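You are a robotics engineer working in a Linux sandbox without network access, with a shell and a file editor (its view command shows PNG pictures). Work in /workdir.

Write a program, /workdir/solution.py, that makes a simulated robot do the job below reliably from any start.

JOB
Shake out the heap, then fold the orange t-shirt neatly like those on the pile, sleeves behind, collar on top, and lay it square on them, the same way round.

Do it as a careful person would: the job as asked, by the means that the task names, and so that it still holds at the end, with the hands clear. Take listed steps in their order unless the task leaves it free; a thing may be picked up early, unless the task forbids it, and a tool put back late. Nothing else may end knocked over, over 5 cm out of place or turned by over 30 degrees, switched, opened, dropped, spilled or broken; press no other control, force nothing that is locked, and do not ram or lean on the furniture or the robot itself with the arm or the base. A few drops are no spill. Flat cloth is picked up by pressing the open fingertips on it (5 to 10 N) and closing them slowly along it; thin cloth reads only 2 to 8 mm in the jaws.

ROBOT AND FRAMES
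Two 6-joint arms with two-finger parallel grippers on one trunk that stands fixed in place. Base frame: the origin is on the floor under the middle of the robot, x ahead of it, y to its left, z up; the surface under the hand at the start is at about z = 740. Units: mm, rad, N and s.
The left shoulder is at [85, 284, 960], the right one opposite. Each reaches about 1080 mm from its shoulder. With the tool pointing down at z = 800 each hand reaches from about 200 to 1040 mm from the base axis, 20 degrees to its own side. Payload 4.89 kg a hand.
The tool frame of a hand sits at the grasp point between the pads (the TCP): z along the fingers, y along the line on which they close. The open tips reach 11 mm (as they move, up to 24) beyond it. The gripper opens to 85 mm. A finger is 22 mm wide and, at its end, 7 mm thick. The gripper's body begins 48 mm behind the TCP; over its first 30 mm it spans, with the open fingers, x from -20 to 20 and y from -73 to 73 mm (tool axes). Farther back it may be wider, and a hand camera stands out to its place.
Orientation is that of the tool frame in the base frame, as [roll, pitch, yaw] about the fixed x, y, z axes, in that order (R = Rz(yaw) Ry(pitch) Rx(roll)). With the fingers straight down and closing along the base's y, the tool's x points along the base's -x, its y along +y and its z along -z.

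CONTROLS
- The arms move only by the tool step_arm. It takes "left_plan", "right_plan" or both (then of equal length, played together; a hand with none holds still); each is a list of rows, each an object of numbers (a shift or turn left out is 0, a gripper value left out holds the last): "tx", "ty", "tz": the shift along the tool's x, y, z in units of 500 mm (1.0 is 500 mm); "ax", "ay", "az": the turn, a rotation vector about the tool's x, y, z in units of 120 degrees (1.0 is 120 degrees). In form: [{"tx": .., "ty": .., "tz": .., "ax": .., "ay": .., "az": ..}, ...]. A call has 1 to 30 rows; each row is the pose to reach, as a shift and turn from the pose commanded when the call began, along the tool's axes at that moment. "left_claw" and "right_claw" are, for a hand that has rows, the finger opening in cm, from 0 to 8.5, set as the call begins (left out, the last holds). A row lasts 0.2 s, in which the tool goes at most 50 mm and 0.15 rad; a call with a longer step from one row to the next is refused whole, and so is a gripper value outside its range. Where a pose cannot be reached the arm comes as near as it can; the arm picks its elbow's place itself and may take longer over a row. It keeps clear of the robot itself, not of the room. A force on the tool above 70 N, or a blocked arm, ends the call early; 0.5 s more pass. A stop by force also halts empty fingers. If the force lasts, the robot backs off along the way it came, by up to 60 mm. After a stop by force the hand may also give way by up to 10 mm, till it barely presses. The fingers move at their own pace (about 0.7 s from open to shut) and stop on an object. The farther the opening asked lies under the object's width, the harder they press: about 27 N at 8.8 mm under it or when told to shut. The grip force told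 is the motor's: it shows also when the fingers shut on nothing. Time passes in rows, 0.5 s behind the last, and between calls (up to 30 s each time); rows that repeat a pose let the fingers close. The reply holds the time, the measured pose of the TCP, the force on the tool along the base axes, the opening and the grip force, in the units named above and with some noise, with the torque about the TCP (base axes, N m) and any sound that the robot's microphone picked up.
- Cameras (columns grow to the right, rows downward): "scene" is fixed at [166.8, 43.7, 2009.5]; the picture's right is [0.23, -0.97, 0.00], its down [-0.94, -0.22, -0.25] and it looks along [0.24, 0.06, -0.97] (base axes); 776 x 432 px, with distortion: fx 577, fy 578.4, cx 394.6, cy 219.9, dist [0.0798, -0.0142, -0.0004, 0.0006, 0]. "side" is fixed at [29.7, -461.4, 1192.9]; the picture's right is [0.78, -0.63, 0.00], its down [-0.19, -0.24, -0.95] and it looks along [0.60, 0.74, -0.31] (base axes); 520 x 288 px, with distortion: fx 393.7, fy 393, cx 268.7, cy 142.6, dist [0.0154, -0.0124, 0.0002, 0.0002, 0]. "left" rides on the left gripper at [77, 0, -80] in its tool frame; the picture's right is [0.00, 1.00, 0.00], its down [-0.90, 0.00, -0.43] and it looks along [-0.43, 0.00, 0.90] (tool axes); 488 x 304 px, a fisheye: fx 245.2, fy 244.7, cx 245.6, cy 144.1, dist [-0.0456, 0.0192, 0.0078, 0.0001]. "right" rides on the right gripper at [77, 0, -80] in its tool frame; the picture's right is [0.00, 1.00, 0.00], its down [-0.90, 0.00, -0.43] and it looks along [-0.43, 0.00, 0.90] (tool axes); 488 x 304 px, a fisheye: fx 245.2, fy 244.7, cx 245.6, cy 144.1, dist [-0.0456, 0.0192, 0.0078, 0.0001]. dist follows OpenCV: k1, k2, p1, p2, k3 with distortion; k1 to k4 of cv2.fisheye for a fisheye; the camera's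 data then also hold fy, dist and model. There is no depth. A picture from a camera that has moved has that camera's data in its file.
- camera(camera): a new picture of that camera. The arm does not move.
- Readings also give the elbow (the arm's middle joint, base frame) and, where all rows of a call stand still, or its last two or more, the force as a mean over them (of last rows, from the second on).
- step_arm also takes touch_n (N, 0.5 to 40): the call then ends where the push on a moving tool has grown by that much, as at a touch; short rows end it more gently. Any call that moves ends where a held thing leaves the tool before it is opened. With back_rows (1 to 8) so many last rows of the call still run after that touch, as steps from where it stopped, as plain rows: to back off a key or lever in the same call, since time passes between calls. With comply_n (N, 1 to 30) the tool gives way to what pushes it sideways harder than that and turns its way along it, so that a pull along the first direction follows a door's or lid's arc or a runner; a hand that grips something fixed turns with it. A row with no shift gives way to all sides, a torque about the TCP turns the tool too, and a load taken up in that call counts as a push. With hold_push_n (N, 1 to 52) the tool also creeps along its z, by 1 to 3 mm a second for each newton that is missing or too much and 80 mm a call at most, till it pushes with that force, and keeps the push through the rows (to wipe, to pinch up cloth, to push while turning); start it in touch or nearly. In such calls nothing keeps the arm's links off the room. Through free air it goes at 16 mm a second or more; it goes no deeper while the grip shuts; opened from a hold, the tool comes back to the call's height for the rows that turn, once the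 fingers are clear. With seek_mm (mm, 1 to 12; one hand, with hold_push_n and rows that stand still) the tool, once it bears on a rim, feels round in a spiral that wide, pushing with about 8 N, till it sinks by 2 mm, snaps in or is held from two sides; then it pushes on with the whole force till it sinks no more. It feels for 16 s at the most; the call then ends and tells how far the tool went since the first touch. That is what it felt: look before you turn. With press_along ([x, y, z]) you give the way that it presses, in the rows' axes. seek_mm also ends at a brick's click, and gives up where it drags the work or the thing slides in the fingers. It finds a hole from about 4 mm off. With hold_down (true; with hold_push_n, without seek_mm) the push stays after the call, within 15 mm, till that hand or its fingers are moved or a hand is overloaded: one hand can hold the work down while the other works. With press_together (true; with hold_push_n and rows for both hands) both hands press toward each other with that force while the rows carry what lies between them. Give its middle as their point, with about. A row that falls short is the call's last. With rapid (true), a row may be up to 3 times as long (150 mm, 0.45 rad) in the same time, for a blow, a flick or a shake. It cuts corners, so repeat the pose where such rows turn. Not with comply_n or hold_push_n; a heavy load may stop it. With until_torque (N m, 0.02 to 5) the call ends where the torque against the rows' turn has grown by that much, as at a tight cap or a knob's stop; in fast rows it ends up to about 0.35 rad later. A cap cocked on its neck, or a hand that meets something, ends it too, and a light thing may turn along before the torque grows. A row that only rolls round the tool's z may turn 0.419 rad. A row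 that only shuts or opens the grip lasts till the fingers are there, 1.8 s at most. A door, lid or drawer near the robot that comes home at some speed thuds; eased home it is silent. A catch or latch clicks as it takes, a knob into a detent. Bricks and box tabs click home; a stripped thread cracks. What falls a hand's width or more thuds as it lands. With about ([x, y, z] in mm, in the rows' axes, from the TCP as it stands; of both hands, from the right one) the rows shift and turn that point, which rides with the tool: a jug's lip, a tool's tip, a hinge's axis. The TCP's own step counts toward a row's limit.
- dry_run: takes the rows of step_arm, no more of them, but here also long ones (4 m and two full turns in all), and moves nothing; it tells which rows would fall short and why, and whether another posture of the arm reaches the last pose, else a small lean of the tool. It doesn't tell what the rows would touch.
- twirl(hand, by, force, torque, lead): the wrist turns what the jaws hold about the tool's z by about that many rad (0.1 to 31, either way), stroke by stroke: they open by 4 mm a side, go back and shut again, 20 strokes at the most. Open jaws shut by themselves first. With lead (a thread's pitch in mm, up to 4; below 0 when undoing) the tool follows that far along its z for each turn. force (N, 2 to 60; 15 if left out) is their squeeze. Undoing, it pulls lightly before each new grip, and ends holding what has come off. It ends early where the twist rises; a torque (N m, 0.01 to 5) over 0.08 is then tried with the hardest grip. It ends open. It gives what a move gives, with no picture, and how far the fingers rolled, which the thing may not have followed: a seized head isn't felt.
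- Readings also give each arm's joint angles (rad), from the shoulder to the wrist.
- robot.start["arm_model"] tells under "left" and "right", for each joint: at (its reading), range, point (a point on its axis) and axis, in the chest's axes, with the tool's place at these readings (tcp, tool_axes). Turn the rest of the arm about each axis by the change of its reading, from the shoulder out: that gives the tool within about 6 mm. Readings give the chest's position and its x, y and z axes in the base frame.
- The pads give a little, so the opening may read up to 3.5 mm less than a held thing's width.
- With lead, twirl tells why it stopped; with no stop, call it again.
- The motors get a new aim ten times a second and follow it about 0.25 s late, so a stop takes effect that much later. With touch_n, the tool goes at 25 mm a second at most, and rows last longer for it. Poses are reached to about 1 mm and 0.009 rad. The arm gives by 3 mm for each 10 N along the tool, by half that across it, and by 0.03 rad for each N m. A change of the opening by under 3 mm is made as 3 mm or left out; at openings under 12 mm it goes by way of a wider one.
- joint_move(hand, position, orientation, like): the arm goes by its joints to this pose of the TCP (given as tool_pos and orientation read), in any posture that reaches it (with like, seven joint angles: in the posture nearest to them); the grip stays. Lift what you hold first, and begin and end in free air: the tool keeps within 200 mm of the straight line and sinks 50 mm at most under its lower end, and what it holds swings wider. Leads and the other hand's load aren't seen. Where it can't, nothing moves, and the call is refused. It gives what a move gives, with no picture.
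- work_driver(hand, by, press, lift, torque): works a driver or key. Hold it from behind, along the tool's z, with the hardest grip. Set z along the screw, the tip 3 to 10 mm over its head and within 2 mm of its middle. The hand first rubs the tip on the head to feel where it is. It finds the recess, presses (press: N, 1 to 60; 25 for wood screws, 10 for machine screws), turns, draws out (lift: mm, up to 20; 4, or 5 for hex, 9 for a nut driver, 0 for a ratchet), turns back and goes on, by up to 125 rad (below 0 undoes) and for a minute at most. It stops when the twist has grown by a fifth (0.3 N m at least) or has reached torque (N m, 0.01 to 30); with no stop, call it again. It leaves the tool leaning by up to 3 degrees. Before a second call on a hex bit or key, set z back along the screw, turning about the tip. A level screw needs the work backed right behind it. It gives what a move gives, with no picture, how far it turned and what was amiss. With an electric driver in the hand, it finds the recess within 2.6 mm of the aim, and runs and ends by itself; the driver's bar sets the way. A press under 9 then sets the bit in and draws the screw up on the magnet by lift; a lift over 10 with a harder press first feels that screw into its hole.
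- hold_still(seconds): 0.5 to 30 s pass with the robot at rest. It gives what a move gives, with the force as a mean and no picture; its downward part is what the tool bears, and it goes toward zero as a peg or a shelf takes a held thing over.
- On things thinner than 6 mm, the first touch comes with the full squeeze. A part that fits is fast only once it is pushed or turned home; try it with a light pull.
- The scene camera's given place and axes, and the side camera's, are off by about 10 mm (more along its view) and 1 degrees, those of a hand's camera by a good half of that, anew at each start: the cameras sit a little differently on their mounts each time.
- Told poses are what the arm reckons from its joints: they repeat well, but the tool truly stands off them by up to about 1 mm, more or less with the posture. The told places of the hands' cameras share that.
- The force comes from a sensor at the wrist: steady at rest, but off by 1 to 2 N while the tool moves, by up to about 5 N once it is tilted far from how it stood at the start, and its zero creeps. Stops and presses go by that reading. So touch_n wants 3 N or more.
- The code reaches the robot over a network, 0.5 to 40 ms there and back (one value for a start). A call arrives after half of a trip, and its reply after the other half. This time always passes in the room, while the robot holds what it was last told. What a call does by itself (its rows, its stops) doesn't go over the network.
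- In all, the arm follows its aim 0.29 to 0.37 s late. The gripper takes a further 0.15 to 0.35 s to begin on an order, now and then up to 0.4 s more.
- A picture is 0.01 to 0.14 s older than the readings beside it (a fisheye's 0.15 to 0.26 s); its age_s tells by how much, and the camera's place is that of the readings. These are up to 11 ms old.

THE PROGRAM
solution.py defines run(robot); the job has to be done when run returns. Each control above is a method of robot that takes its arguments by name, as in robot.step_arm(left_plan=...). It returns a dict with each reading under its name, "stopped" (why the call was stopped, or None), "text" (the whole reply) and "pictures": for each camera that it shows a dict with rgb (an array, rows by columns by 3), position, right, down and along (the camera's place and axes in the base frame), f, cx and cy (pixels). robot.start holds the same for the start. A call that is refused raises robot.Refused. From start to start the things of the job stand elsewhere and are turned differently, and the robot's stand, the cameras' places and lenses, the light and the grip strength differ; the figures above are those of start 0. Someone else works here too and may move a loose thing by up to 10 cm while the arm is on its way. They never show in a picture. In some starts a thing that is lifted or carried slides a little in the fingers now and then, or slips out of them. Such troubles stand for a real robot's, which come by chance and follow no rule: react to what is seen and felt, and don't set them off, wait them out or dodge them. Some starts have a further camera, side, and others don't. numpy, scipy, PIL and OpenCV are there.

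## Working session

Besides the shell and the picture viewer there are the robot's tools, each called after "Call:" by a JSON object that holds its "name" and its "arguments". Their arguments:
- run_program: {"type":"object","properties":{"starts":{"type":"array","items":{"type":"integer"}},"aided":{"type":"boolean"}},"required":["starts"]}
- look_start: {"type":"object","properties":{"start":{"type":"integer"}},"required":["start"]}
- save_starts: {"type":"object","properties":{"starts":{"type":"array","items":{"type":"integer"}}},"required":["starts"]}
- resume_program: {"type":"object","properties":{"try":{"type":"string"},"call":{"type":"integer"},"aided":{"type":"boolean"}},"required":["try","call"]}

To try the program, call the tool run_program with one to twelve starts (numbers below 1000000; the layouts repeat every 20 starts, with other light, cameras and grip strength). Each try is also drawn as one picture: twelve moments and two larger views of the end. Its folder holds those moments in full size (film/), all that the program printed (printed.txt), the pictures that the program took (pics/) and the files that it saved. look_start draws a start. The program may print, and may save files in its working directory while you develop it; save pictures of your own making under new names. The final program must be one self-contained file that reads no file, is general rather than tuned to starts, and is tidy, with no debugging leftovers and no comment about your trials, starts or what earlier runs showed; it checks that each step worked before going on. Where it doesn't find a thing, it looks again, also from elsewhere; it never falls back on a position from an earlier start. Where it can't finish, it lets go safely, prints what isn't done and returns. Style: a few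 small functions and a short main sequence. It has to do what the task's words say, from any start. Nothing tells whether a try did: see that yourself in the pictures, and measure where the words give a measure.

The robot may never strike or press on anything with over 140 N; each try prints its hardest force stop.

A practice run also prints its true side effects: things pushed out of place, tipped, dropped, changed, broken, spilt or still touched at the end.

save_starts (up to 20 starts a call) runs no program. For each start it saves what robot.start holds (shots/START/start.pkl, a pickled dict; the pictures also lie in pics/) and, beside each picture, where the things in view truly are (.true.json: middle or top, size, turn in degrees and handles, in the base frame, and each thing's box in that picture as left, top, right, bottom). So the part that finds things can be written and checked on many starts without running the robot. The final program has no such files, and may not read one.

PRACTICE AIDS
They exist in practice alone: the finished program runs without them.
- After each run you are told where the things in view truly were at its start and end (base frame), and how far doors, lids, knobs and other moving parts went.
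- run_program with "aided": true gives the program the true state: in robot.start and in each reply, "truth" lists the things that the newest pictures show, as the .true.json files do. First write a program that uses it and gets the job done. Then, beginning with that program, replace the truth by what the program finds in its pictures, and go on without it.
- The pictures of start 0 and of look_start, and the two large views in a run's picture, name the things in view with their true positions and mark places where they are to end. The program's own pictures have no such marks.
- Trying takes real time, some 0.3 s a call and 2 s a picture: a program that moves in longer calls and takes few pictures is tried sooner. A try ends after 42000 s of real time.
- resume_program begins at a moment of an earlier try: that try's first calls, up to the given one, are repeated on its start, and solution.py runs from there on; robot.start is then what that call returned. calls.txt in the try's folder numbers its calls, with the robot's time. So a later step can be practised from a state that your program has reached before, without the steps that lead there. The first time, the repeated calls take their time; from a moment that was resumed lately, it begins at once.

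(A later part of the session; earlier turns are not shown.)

View /workdir/view/sc0.png

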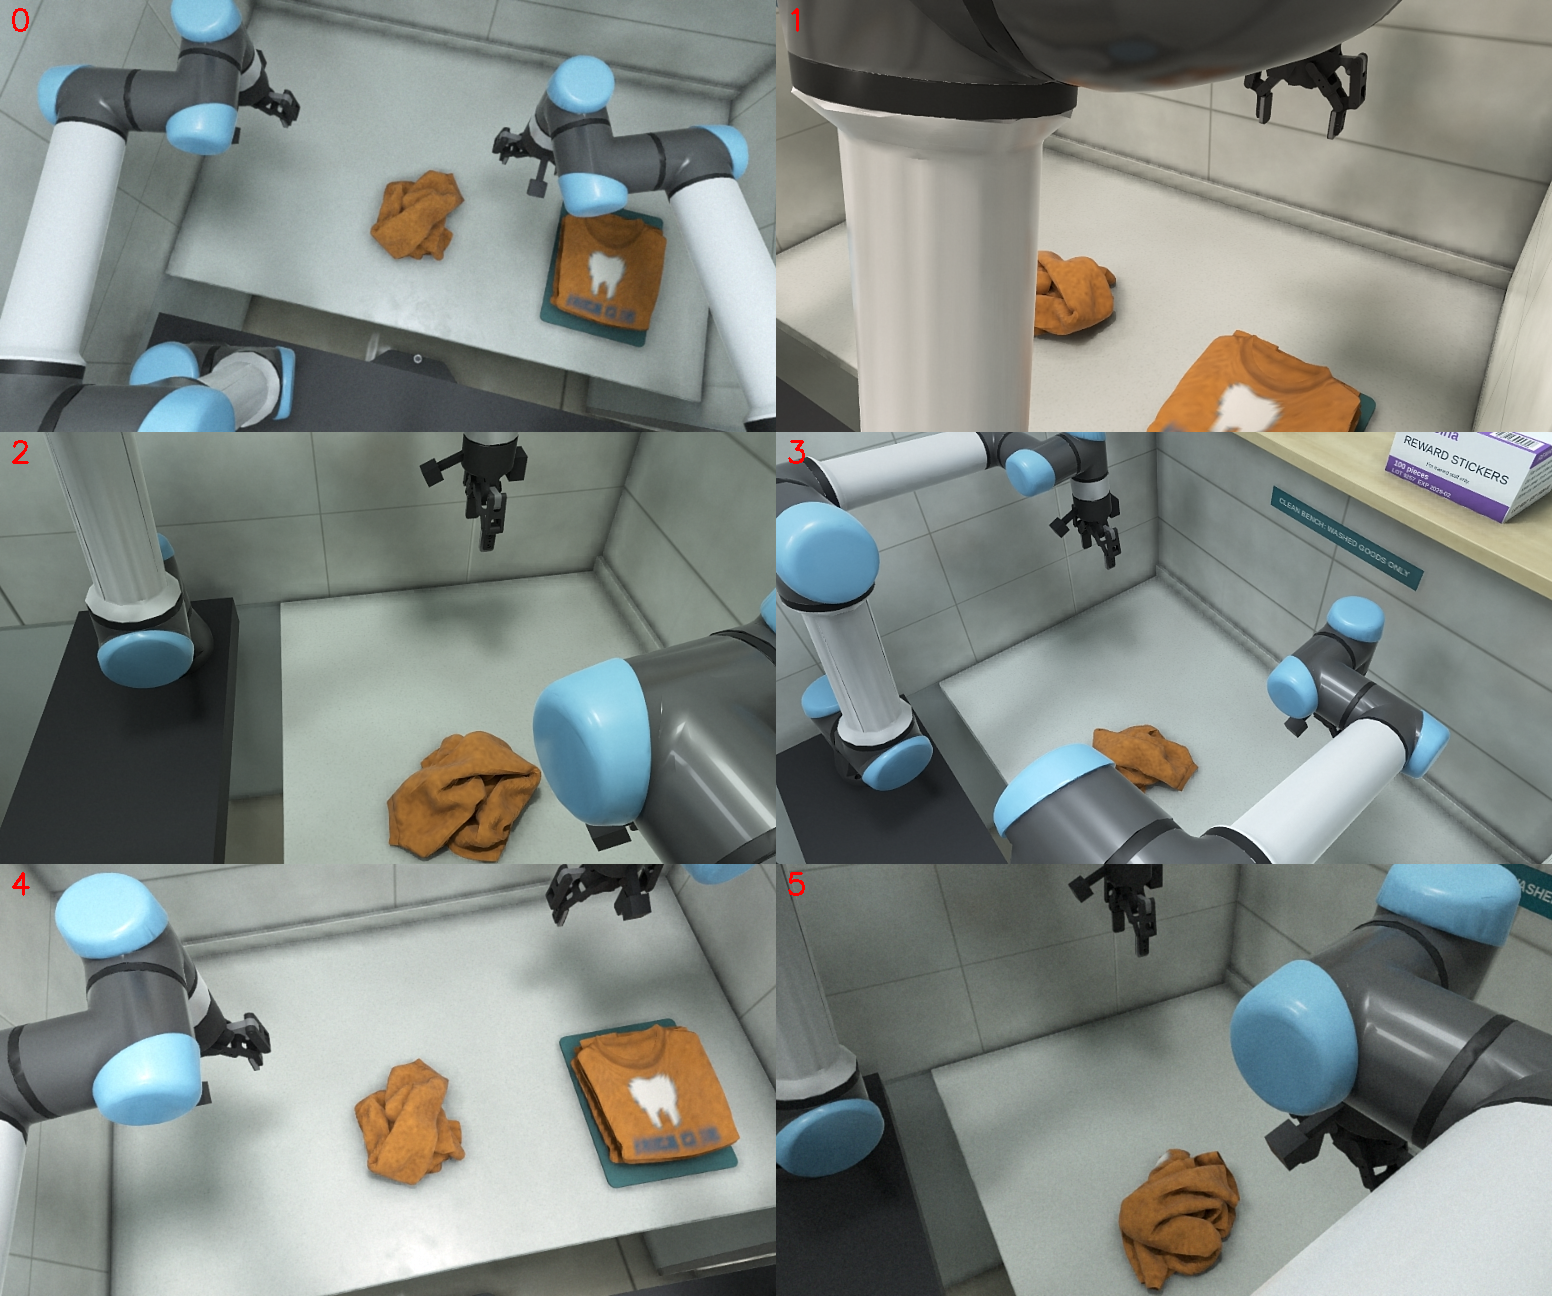

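View /workdir/view/sc6.png

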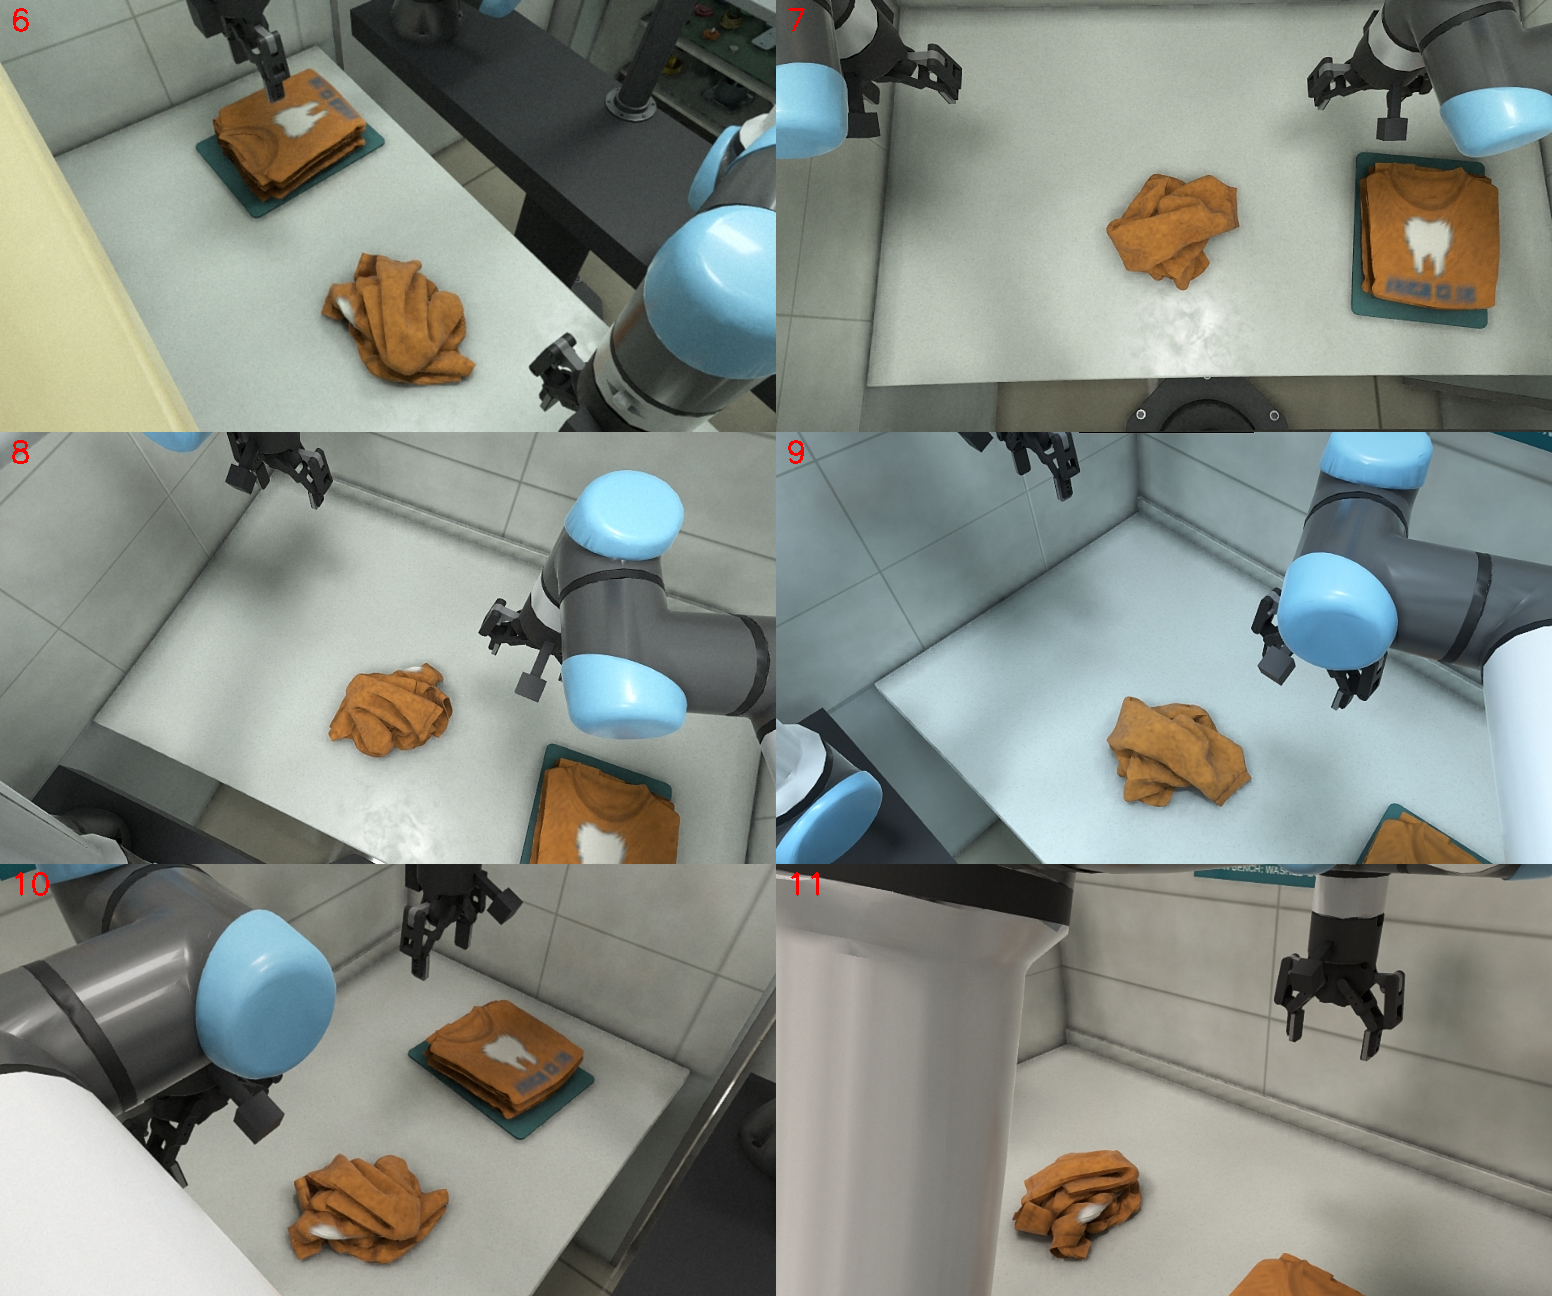

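View /workdir/view/sc12.png

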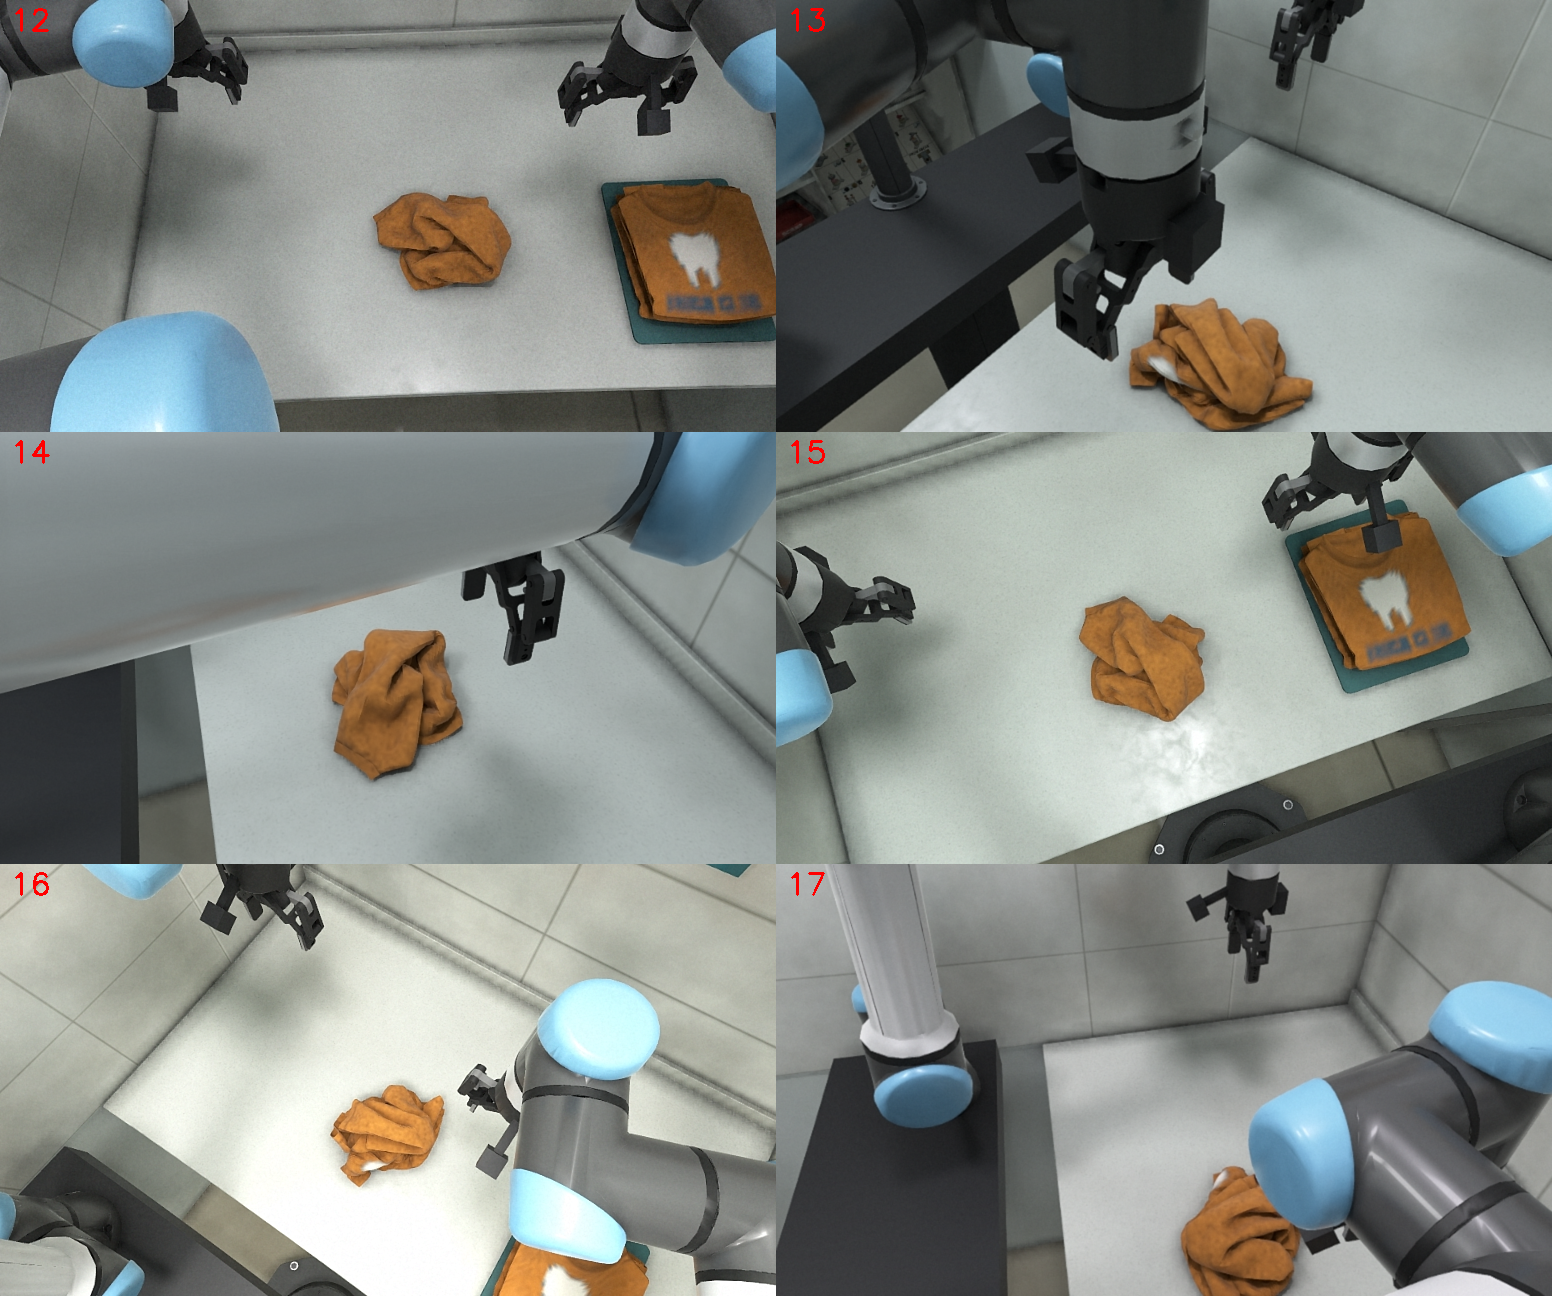

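```bash
cd /workdir; cat > geo.py <<'EOF'
import numpy as np, cv2, json, pickle
def project(pic, P):
    P=np.asarray(P,float)
    d=P-np.asarray(pic['position'])
    x,y,z=d@np.asarray(pic['right']),d@np.asarray(pic['down']),d@np.asarray(pic['along'])
    k=pic['dist']
    if pic['model']=='fisheye':
        r=np.hypot(x,y)+1e-9; t=np.arctan2(r,z); t2=t*t
        td=t*(1+t2*(k[0]+t2*(k[1]+t2*(k[2]+t2*k[3]))))
        u,v=x/r*td,y/r*td; ok=t<1.35
    else:
        zz=np.maximum(z,1e-6); a,b=x/zz,y/zz; r2=a*a+b*b
        g=1+r2*(k[0]+r2*(k[1]+r2*k[4]))
        u=a*g+2*k[2]*a*b+k[3]*(r2+2*a*a); v=b*g+k[2]*(r2+2*b*b)+2*k[3]*a*b; ok=(z>0)&(r2<1.5)
    u=np.where(ok,u*pic['f']+pic['cx'],-1e4); v=np.where(ok,v*pic['fy']+pic['cy'],-1e4)
    return np.stack([u,v],-1)
def ortho(pic,z=740,x0=1000,x1=150,y0=700,y1=-700,s=2):
    X,Y=np.meshgrid(np.arange(x0,x1,-s),np.arange(y0,y1,-s),indexing='ij')
    uv=project(pic,np.stack([X,Y,np.full(X.shape,z)],-1)).astype(np.float32)
    return cv2.remap(np.ascontiguousarray(pic['rgb']),uv[...,0],uv[...,1],cv2.INTER_LINEAR)
def grid(im,x0=1000,y0=700,s=2):
    im=im.copy()
    for x in range(-1000,1100,100):
        r=int((x0-x)/s)
        if 0<=r<im.shape[0]: cv2.line(im,(0,r),(8,r),(255,0,0),1); cv2.putText(im,str(x),(10,r+4),0,.35,(255,0,0),1)
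        for y in range(-1000,1100,100):
            c=int((y0-y)/s)
            if 0<=r<im.shape[0] and 0<=c<im.shape[1]: cv2.circle(im,(c,r),1,(255,0,0),-1)
    for y in range(-1000,1100,100):
        c=int((y0-y)/s)
        if 0<=c<im.shape[1]: cv2.putText(im,str(y),(c-12,12),0,.35,(255,0,0),1)
    return im
def load(png):
    p=json.load(open(png[:-4]+'.json')); p['rgb']=cv2.imread(png)[:,:,::-1].copy(); return p
def save(name,rgb): cv2.imwrite(name,np.ascontiguousarray(rgb[:,:,::-1]))
def tile(ims,n):
    h=max(i.shape[0] for i in ims); w=max(i.shape[1] for i in ims)
    ims=[np.pad(i,((0,h-i.shape[0]),(0,w-i.shape[1]),(0,0))) for i in ims]
    while len(ims)%n: ims.append(np.zeros_like(ims[0]))
    return np.vstack([np.hstack(ims[j:j+n]) for j in range(0,len(ims),n)])
EOF
python3 -c "
from geo import *
ims=[]
for i,c in [(0,'scene'),(7,'scene'),(4,'scene'),(0,'right'),(0,'left'),(3,'right')]:
    s=pickle.load(open(f'shots/{i}/start.pkl','rb'))
    ims.append(grid(ortho(s['pictures'][c])))
save('view/a.png',tile(ims,2))
ims=[]
for i in range(0,12):
    s=pickle.load(open(f'shots/{i}/start.pkl','rb'))
    ims.append(s['pictures']['side']['rgb']); print(i,s['pictures']['side']['position'],s['pictures']['side']['along'])
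save('view/b.png',cv2.resize(tile(ims,3),None,fx=.8,fy=.8))
"
```

```text
0 [  29.7 -461.4 1192.9] [ 0.5993  0.7386 -0.3086]
1 [ 308.9    9.1 1776.5] [ 0.2318 -0.023  -0.9725]
2 [ 252.3  240.  1690.3] [ 0.2943 -0.3483 -0.89  ]
3 [ 761.2 -309.1 1591.1] [-0.4577  0.4495 -0.7671]
4 [ 678.  -163.3 1680.2] [-0.3782  0.2798 -0.8824]
5 [ 176.2   74.5 2052.5] [ 0.2504  0.0269 -0.9678]
6 [ 192.9 -311.1 1565.3] [ 0.2929  0.6082 -0.7378]
7 [  -9.6 -487.9 1178.6] [ 0.748   0.6007 -0.2822]
8 [ 613.8  402.2 1999.9] [-0.1619 -0.3322 -0.9292]
9 [ 774.7  -67.6 1564.5] [-0.4231  0.3469 -0.8371]
10 [ 174.6 -287.1 1532.2] [ 0.4607  0.4864 -0.7424]
11 [ 378.2  107.5 1776.9] [ 0.0916 -0.2544 -0.9628]
```

View /workdir/view/a.png

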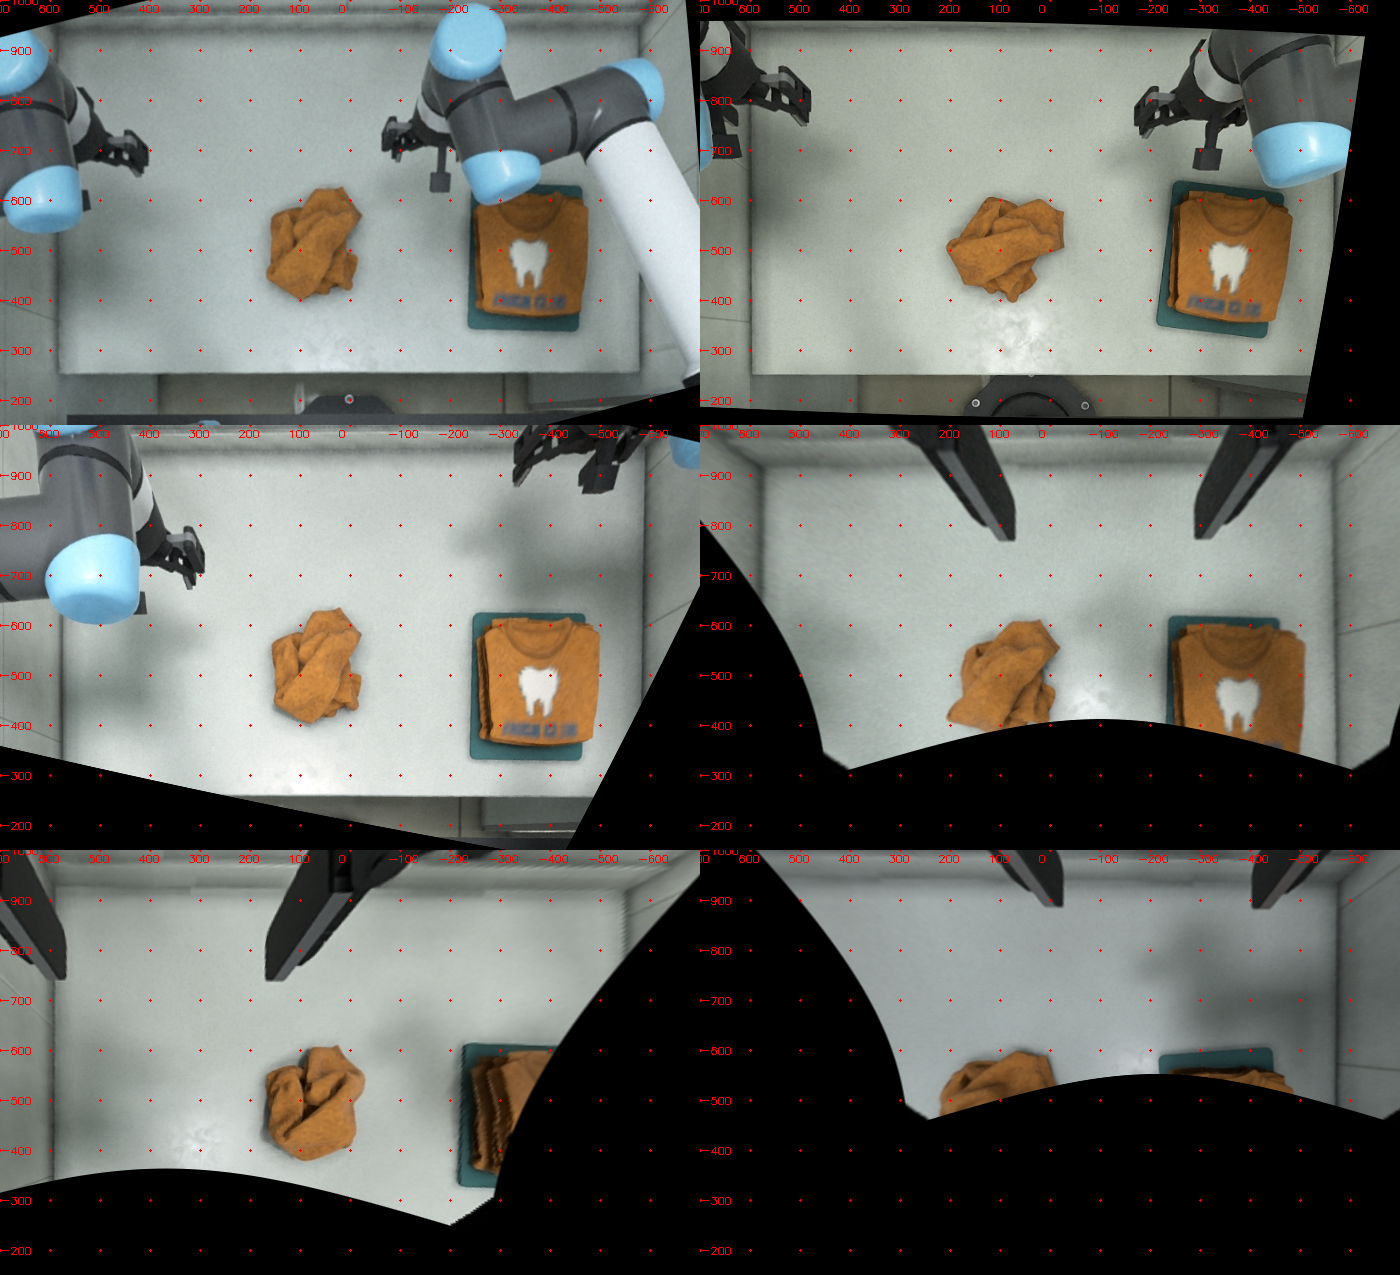

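View /workdir/view/b.png

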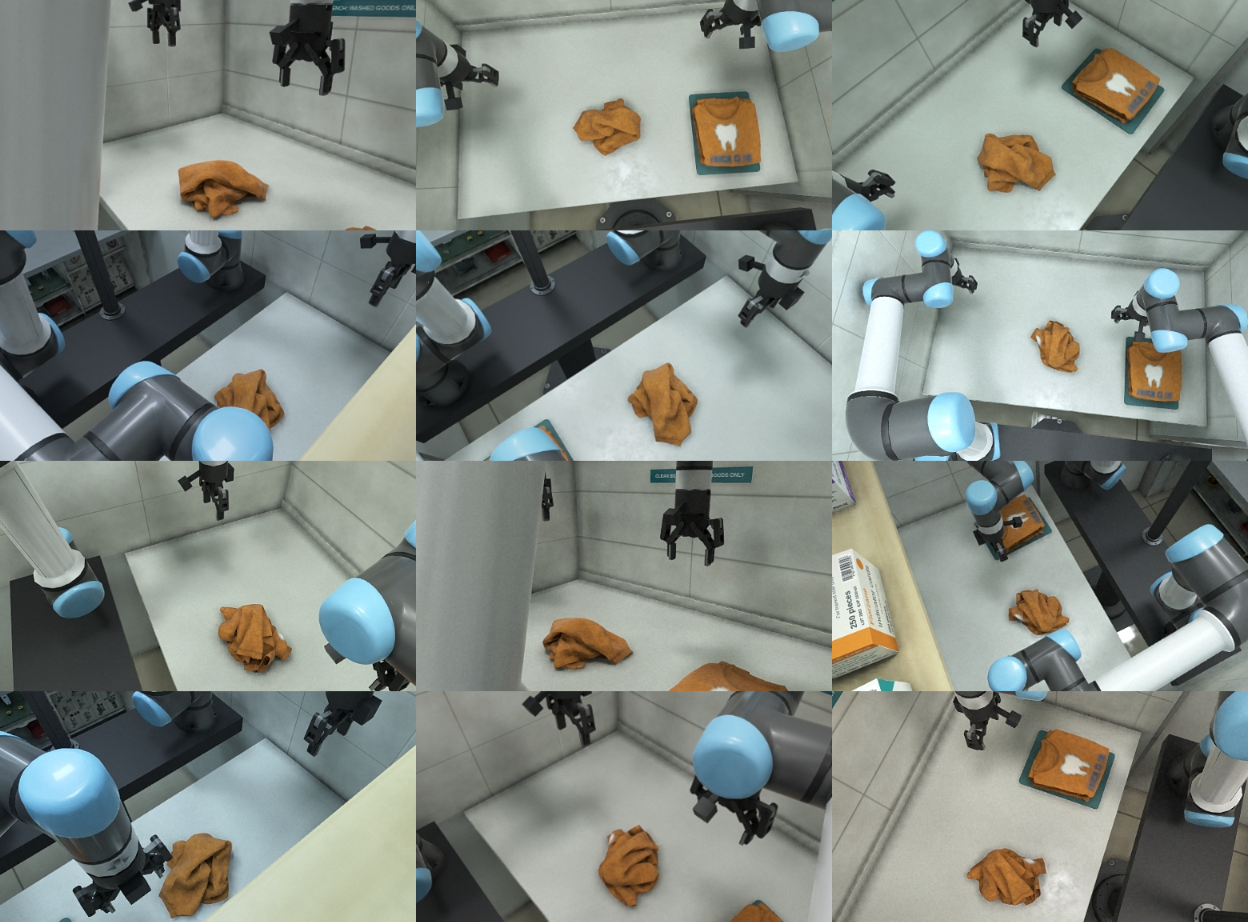

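```bash
cd /workdir; cat >> geo.py <<'EOF'
def rays(pic,uv):
    uv=np.asarray(uv,float).reshape(-1,1,2)
    K=np.array([[pic['f'],0,pic['cx']],[0,pic['fy'],pic['cy']],[0,0,1]])
    k=np.asarray(pic['dist'],float)
    n=(cv2.fisheye.undistortPoints(uv,K,k) if pic['model']=='fisheye' else cv2.undistortPoints(uv,K,k)).reshape(-1,2)
    d=n[:,:1]*np.asarray(pic['right'])+n[:,1:]*np.asarray(pic['down'])+np.asarray(pic['along'])
    return d/np.linalg.norm(d,axis=1,keepdims=True)
EOF
python3 -c "
from geo import *
def P(i,c): return pickle.load(open(f'shots/{i}/start.pkl','rb'))['pictures'][c]
obs=[(3,'scene',[(1300-776,433-432),(1551-776,570-432)],'top'),(3,'scene',[(1268-776,433-432),(1551-776,598-432)],'bot'),(6,'scene',[(0,68),(197,431)],'top'),(3,'side',[(410/.8,(305-230)/.8),(272/.8,(460-230)/.8)],'top'),(9,'side',[(415/.8,(745-691)/.8),(192/.8,(920-691)/.8)],'top'),(8,'side',[((858-832)/.8,0),((945-832)/.8,229/.8)],'?')]
A=[];b=[]
for i,c,uv,n in obs:
    p=P(i,c); d=rays(p,uv); o=p['position']
    for q in d:
        print(i,c,n,o,[(z,round(o[0]+q[0]/q[2]*(z-o[2]))) for z in (1200,1250,1300,1350,1400)])
"
```

```text
3 scene top [ 107.7 -527.2 1866.8] [(1200, 1177), (1250, 1097), (1300, 1016), (1350, 936), (1400, 856)]
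3 scene top [ 107.7 -527.2 1866.8] [(1200, 1141), (1250, 1064), (1300, 986), (1350, 909), (1400, 831)]
3 scene bot [ 107.7 -527.2 1866.8] [(1200, 1117), (1250, 1042), (1300, 966), (1350, 890), (1400, 815)]
3 scene bot [ 107.7 -527.2 1866.8] [(1200, 1071), (1250, 999), (1300, 927), (1350, 854), (1400, 782)]
6 scene top [ 730.6  394.4 1564.5] [(1200, 764), (1250, 759), (1300, 755), (1350, 750), (1400, 746)]
6 scene top [ 730.6  394.4 1564.5] [(1200, 759), (1250, 755), (1300, 751), (1350, 747), (1400, 744)]
3 side top [ 761.2 -309.1 1591.1] [(1200, 708), (1250, 715), (1300, 722), (1350, 728), (1400, 735)]
3 side top [ 761.2 -309.1 1591.1] [(1200, 711), (1250, 717), (1300, 724), (1350, 730), (1400, 736)]
9 side top [ 774.7  -67.6 1564.5] [(1200, 702), (1250, 712), (1300, 722), (1350, 732), (1400, 742)]
9 side top [ 774.7  -67.6 1564.5] [(1200, 693), (1250, 704), (1300, 715), (1350, 726), (1400, 738)]
8 side ? [ 613.8  402.2 1999.9] [(1200, 843), (1250, 829), (1300, 815), (1350, 800), (1400, 786)]
8 side ? [ 613.8  402.2 1999.9] [(1200, 822), (1250, 809), (1300, 796), (1350, 783), (1400, 770)]
```

```bash
cd /workdir; cat > lib.py <<'EOF'
import time, json
import numpy as np
import cv2
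from scipy.spatial.transform import Rotation as Rot

DOWN = np.diag([-1.0, 1.0, -1.0])
HANDS = ("left", "right")
TABLE = 740.0


def tool(yaw=0.0, lean=0.0, roll=0.0):
    """Fingers down; lean > 0 tips them forward (+x), roll > 0 to the left; yaw turns all about the vertical (degrees)."""
    return Rot.from_euler("yxz", [-lean, roll, yaw], degrees=True).as_matrix() @ DOWN


class Bot:
    def __init__(self, robot):
        self.robot, self.last = robot, robot.start
        self.t0 = time.time()

    def pos(self, hand):
        return np.array(self.last[hand + "_tool_pos"], float)

    def rot(self, hand):
        return Rot.from_euler("xyz", self.last[hand + "_orientation"]).as_matrix()

    def log(self, what):
        r = self.last
        s = f"[{time.time()-self.t0:6.1f}s t={r['t']:.1f}] {what} stop={r['stopped']}"
        for h in HANDS:
            s += f" | {h[0]} {np.round(r[h+'_tool_pos'])} F{np.round(r[h+'_ft_force'],1)} w{r[h+'_grip_width']}"
        print(s)
        for t in r.get("truth", []) or []:
            if isinstance(t, dict) and t.get("name") == "orange t-shirt":
                print("      ", {k: v for k, v in t.items() if k in ("own_corners", "lies_open", "neck", "top_z")})

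    def play(self, paths, claws=None, **opts):
        """paths: hand -> list of (position, rotation), one a row."""
        n = len(next(iter(paths.values())))
        for i in range(0, n, 30):
            args = dict(opts)
            for hand, path in paths.items():
                p0, r0 = self.pos(hand), self.rot(hand)
                rows = []
                for p, r in path[i:i + 30]:
                    t = r0.T @ (p - p0) / 500
                    a = Rot.from_matrix(r0.T @ r).as_rotvec() / np.radians(120)
                    rows.append(dict(zip(("tx", "ty", "tz", "ax", "ay", "az"), map(float, (*t, *a)))))
                args[hand + "_plan"] = rows
                if claws and hand in claws:
                    args[hand + "_claw"] = claws[hand] / 10
            self.last = self.robot.step_arm(**args)
            self.log(f"step {n} {claws or ''} {opts or ''}")
            if self.last["stopped"]:
                break
        return self.last

    def move(self, step=45.0, turn=0.14, claws=None, wait=0, opts={}, **goals):
        """goals: hand -> (p, R) or list of such; hands pass their waypoints together."""
        goals = {h: g if isinstance(g, list) else [g] for h, g in goals.items()}
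        at = {h: (self.pos(h), self.rot(h)) for h in goals}
        paths = {h: [] for h in goals}
        for k in range(len(next(iter(goals.values())))):
            to = {h: (at[h][0] if g[k][0] is None else np.array(g[k][0], float), at[h][1] if g[k][1] is None else g[k][1]) for h, g in goals.items()}
            rv = {h: Rot.from_matrix(at[h][1].T @ to[h][1]).as_rotvec() for h in goals}
            n = int(np.ceil(max(max(np.linalg.norm(to[h][0] - at[h][0]) / step, np.linalg.norm(rv[h]) / turn, 1e-3) for h in goals)))
            for h in goals:
                for s in np.arange(1, n + 1) / n:
                    paths[h].append((at[h][0] + s * (to[h][0] - at[h][0]), at[h][1] @ Rot.from_rotvec(s * rv[h]).as_matrix()))
            at = to
        for h in goals:
            paths[h] += [paths[h][-1]] * wait
        return self.play(paths, claws, **opts)

    def hold(self, hands, rows=1, claws=None, **opts):
        return self.play({h: [(self.pos(h), self.rot(h))] * rows for h in hands}, claws, **opts)

    def look(self, cam):
        r = self.robot.camera(camera=cam)
        self.last = {**self.last, **r}
        self.log("camera " + cam)
        return r["pictures"][cam]

EOF
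cat > exp.py <<'EOF'
def run(robot):
    b = Bot(robot)
    print(robot.start.keys(), robot.start.get("truth"))
    r = b.move(left=([450, 300, 1150], tool(0, -20)), right=([450, -150, 1150], tool(0, -20)))
    print(r.keys(), list(r["pictures"].keys()) if r.get("pictures") else None, r["text"])
    b.look("left"); b.look("right")
    b.move(left=([488, 82, 900], tool(0)), right=([450, -300, 1100], tool(0)), claws={"left": 70})
    b.move(left=([488, 82, 800], tool(0)), step=20)
    b.hold(["left"], 5, claws={"left": 0})
    b.look("scene")
    b.move(left=([520, 150, 1400], tool(0)), right=([480, -300, 1100], tool(90, 60)))
    b.look("right"); b.look("scene"); b.look("left")
    r = robot.hold_still(seconds=2); print(r["text"])
    b.look("right")
EOF
cat lib.py exp.py > solution.py
```

```text
(no output)
```

Call:
{"name": "run_program", "arguments": {"starts": [0], "aided": true}}

```text
start 0: the program ran to its end; ended at 14 s after 13 calls; force stops 0; side effects: club tee is still touched; picture: runs/002_start0/film.png
truly, at the start (base frame, mm): orange t-shirt middle [488.0, 82.0, 772.0], its own corners (two of the hem, then the upper outer ends) [[424.0, 73.0, 741.0], [499.0, 83.0, 741.0], [592.0, 22.0, 741.0], [459.0, 3.0, 741.0]], the middle of its top edge [565.0, -9.0, 743.0], 18% lying open; folded orange t-shirt middle [469.0, -333.0, 800.0], turned -92.0 degrees; folded orange t-shirt middle [471.0, -340.0, 779.0], turned -90.0 degrees; folded orange t-shirt middle [476.0, -336.0, 758.0], turned -93.0 degrees; shirt board middle [473.0, -337.0, 744.0], turned -92.0 degrees
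truly, at the end (base frame, mm): orange t-shirt middle [493.0, 129.0, 1059.0], its own corners (two of the hem, then the upper outer ends) [[424.0, 105.0, 866.0], [499.0, 118.0, 888.0], [559.0, 124.0, 1007.0], [472.0, 97.0, 1023.0]], the middle of its top edge [563.0, 67.0, 1041.0], 10% lying open; folded orange t-shirt middle [469.0, -333.0, 800.0], turned -92.0 degrees; folded orange t-shirt middle [471.0, -340.0, 779.0], turned -90.0 degrees; folded orange t-shirt middle [476.0, -336.0, 758.0], turned -93.0 degrees; shirt board middle [473.0, -337.0, 744.0], turned -92.0 degrees
blocked (forearm on something outside); the commanded pose is now the measured one | l [ 509.  121. 1146.] F[ 1.6 -0.4 -1.6] w9.7 | r [ 468. -299. 1100.] F[-0.3  0.6  0.5] w85.3
       {'top_z': 1181.0, 'own_corners': [[433.0, 122.0, 866.0], [498.0, 119.0, 891.0], [556.0, 125.0, 1009.0], [472.0, 100.0, 1025.0]], 'lies_open': 0.11, 'neck': [565.0, 65.0, 1044.0]}
[ 108.7s t=11.4] camera right stop=None | l [ 509.  121. 1146.] F[ 1.6 -0.4 -1.6] w9.7 | r [ 468. -299. 1100.] F[-0.3  0.6  0.5] w85.3
       {'top_z': 1181.0, 'own_corners': [[433.0, 118.0, 866.0], [499.0, 119.0, 891.0], [556.0, 126.0, 1009.0], [473.0, 99.0, 1025.0]], 'lies_open': 0.1, 'neck': [566.0, 67.0, 1043.0]}
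[ 109.5s t=11.4] camera scene stop=None | l [ 509.  121. 1146.] F[ 1.6 -0.4 -1.6] w9.7 | r [ 468. -299. 1100.] F[-0.3  0.6  0.5] w85.3
       {'top_z': 1180.0, 'own_corners': [[432.0, 114.0, 867.0], [501.0, 120.0, 890.0], [557.0, 127.0, 1008.0], [473.0, 97.0, 1025.0]], 'lies_open': 0.1, 'neck': [565.0, 69.0, 1042.0]}
[ 110.3s t=11.4] camera left stop=None | l [ 509.  121. 1146.] F[ 1.6 -0.4 -1.6] w9.7 | r [ 468. -299. 1100.] F[-0.3  0.6  0.5] w85.3
       {'top_z': 1180.0, 'own_corners': [[431.0, 110.0, 867.0], [502.0, 120.0, 890.0], [557.0, 128.0, 1008.0], [472.0, 96.0, 1025.0]], 'lies_open': 0.1, 'neck': [564.0, 70.0, 1041.0]}
t: 14.0
left_tool_pos: [507.6, 120.0, 1142.9]
left_orientation: [-3.135, 0.009, -3.138]
left_ft_force: [0.1, 0.1, -0.5]
left_mean force: [0.18, 0.06, -0.44]
left_wrist_torque: [-0.04, 0.01, -0.01]
left_grip_width: 9.7
left_finger_force: 26.3
left_joint angles: [0.337, 0.065, 0.0, 1.508, 1.581, 1.567, 0.342]
left_elbow: [82.9, 403.9, 1384.0]
right_tool_pos: [466.8, -299.1, 1099.6]
right_orientation: [2.878, 0.588, -2.396]
right_ft_force: [-0.5, 0.5, 1.0]
right_mean force: [-0.73, 0.54, 0.77]
right_wrist_torque: [-0.1, 0.01, -0.04]
right_grip_width: 85.3
right_finger_force: 0.0
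right_joint angles: [-0.426, -0.384, 0.0, 2.098, 1.674, 0.934, -1.265]
right_elbow: [-82.0, -348.0, 1354.0]
the right forearm leant on something, up to 6 N
chest position: [-0.1, 0.1, 960.0]
chest axes: [[1.0, 0.0, 0.0], [0.0, 1.0, -0.0001], [0.0, 0.0001, 1.0]]
stops so far: 1
[ 144.2s t=11.4] camera right stop=None | l [ 509.  121. 1146.] F[ 1.6 -0.4 -1.6] w9.7 | r [ 468. -299. 1100.] F[-0.3  0.6  0.5] w85.3
       {'top_z': 1179.0, 'own_corners': [[424.0, 105.0, 866.0], [499.0, 118.0, 888.0], [559.0, 124.0, 1007.0], [472.0, 97.0, 1023.0]], 'lies_open': 0.1, 'neck': [563.0, 67.0, 1041.0]}
```

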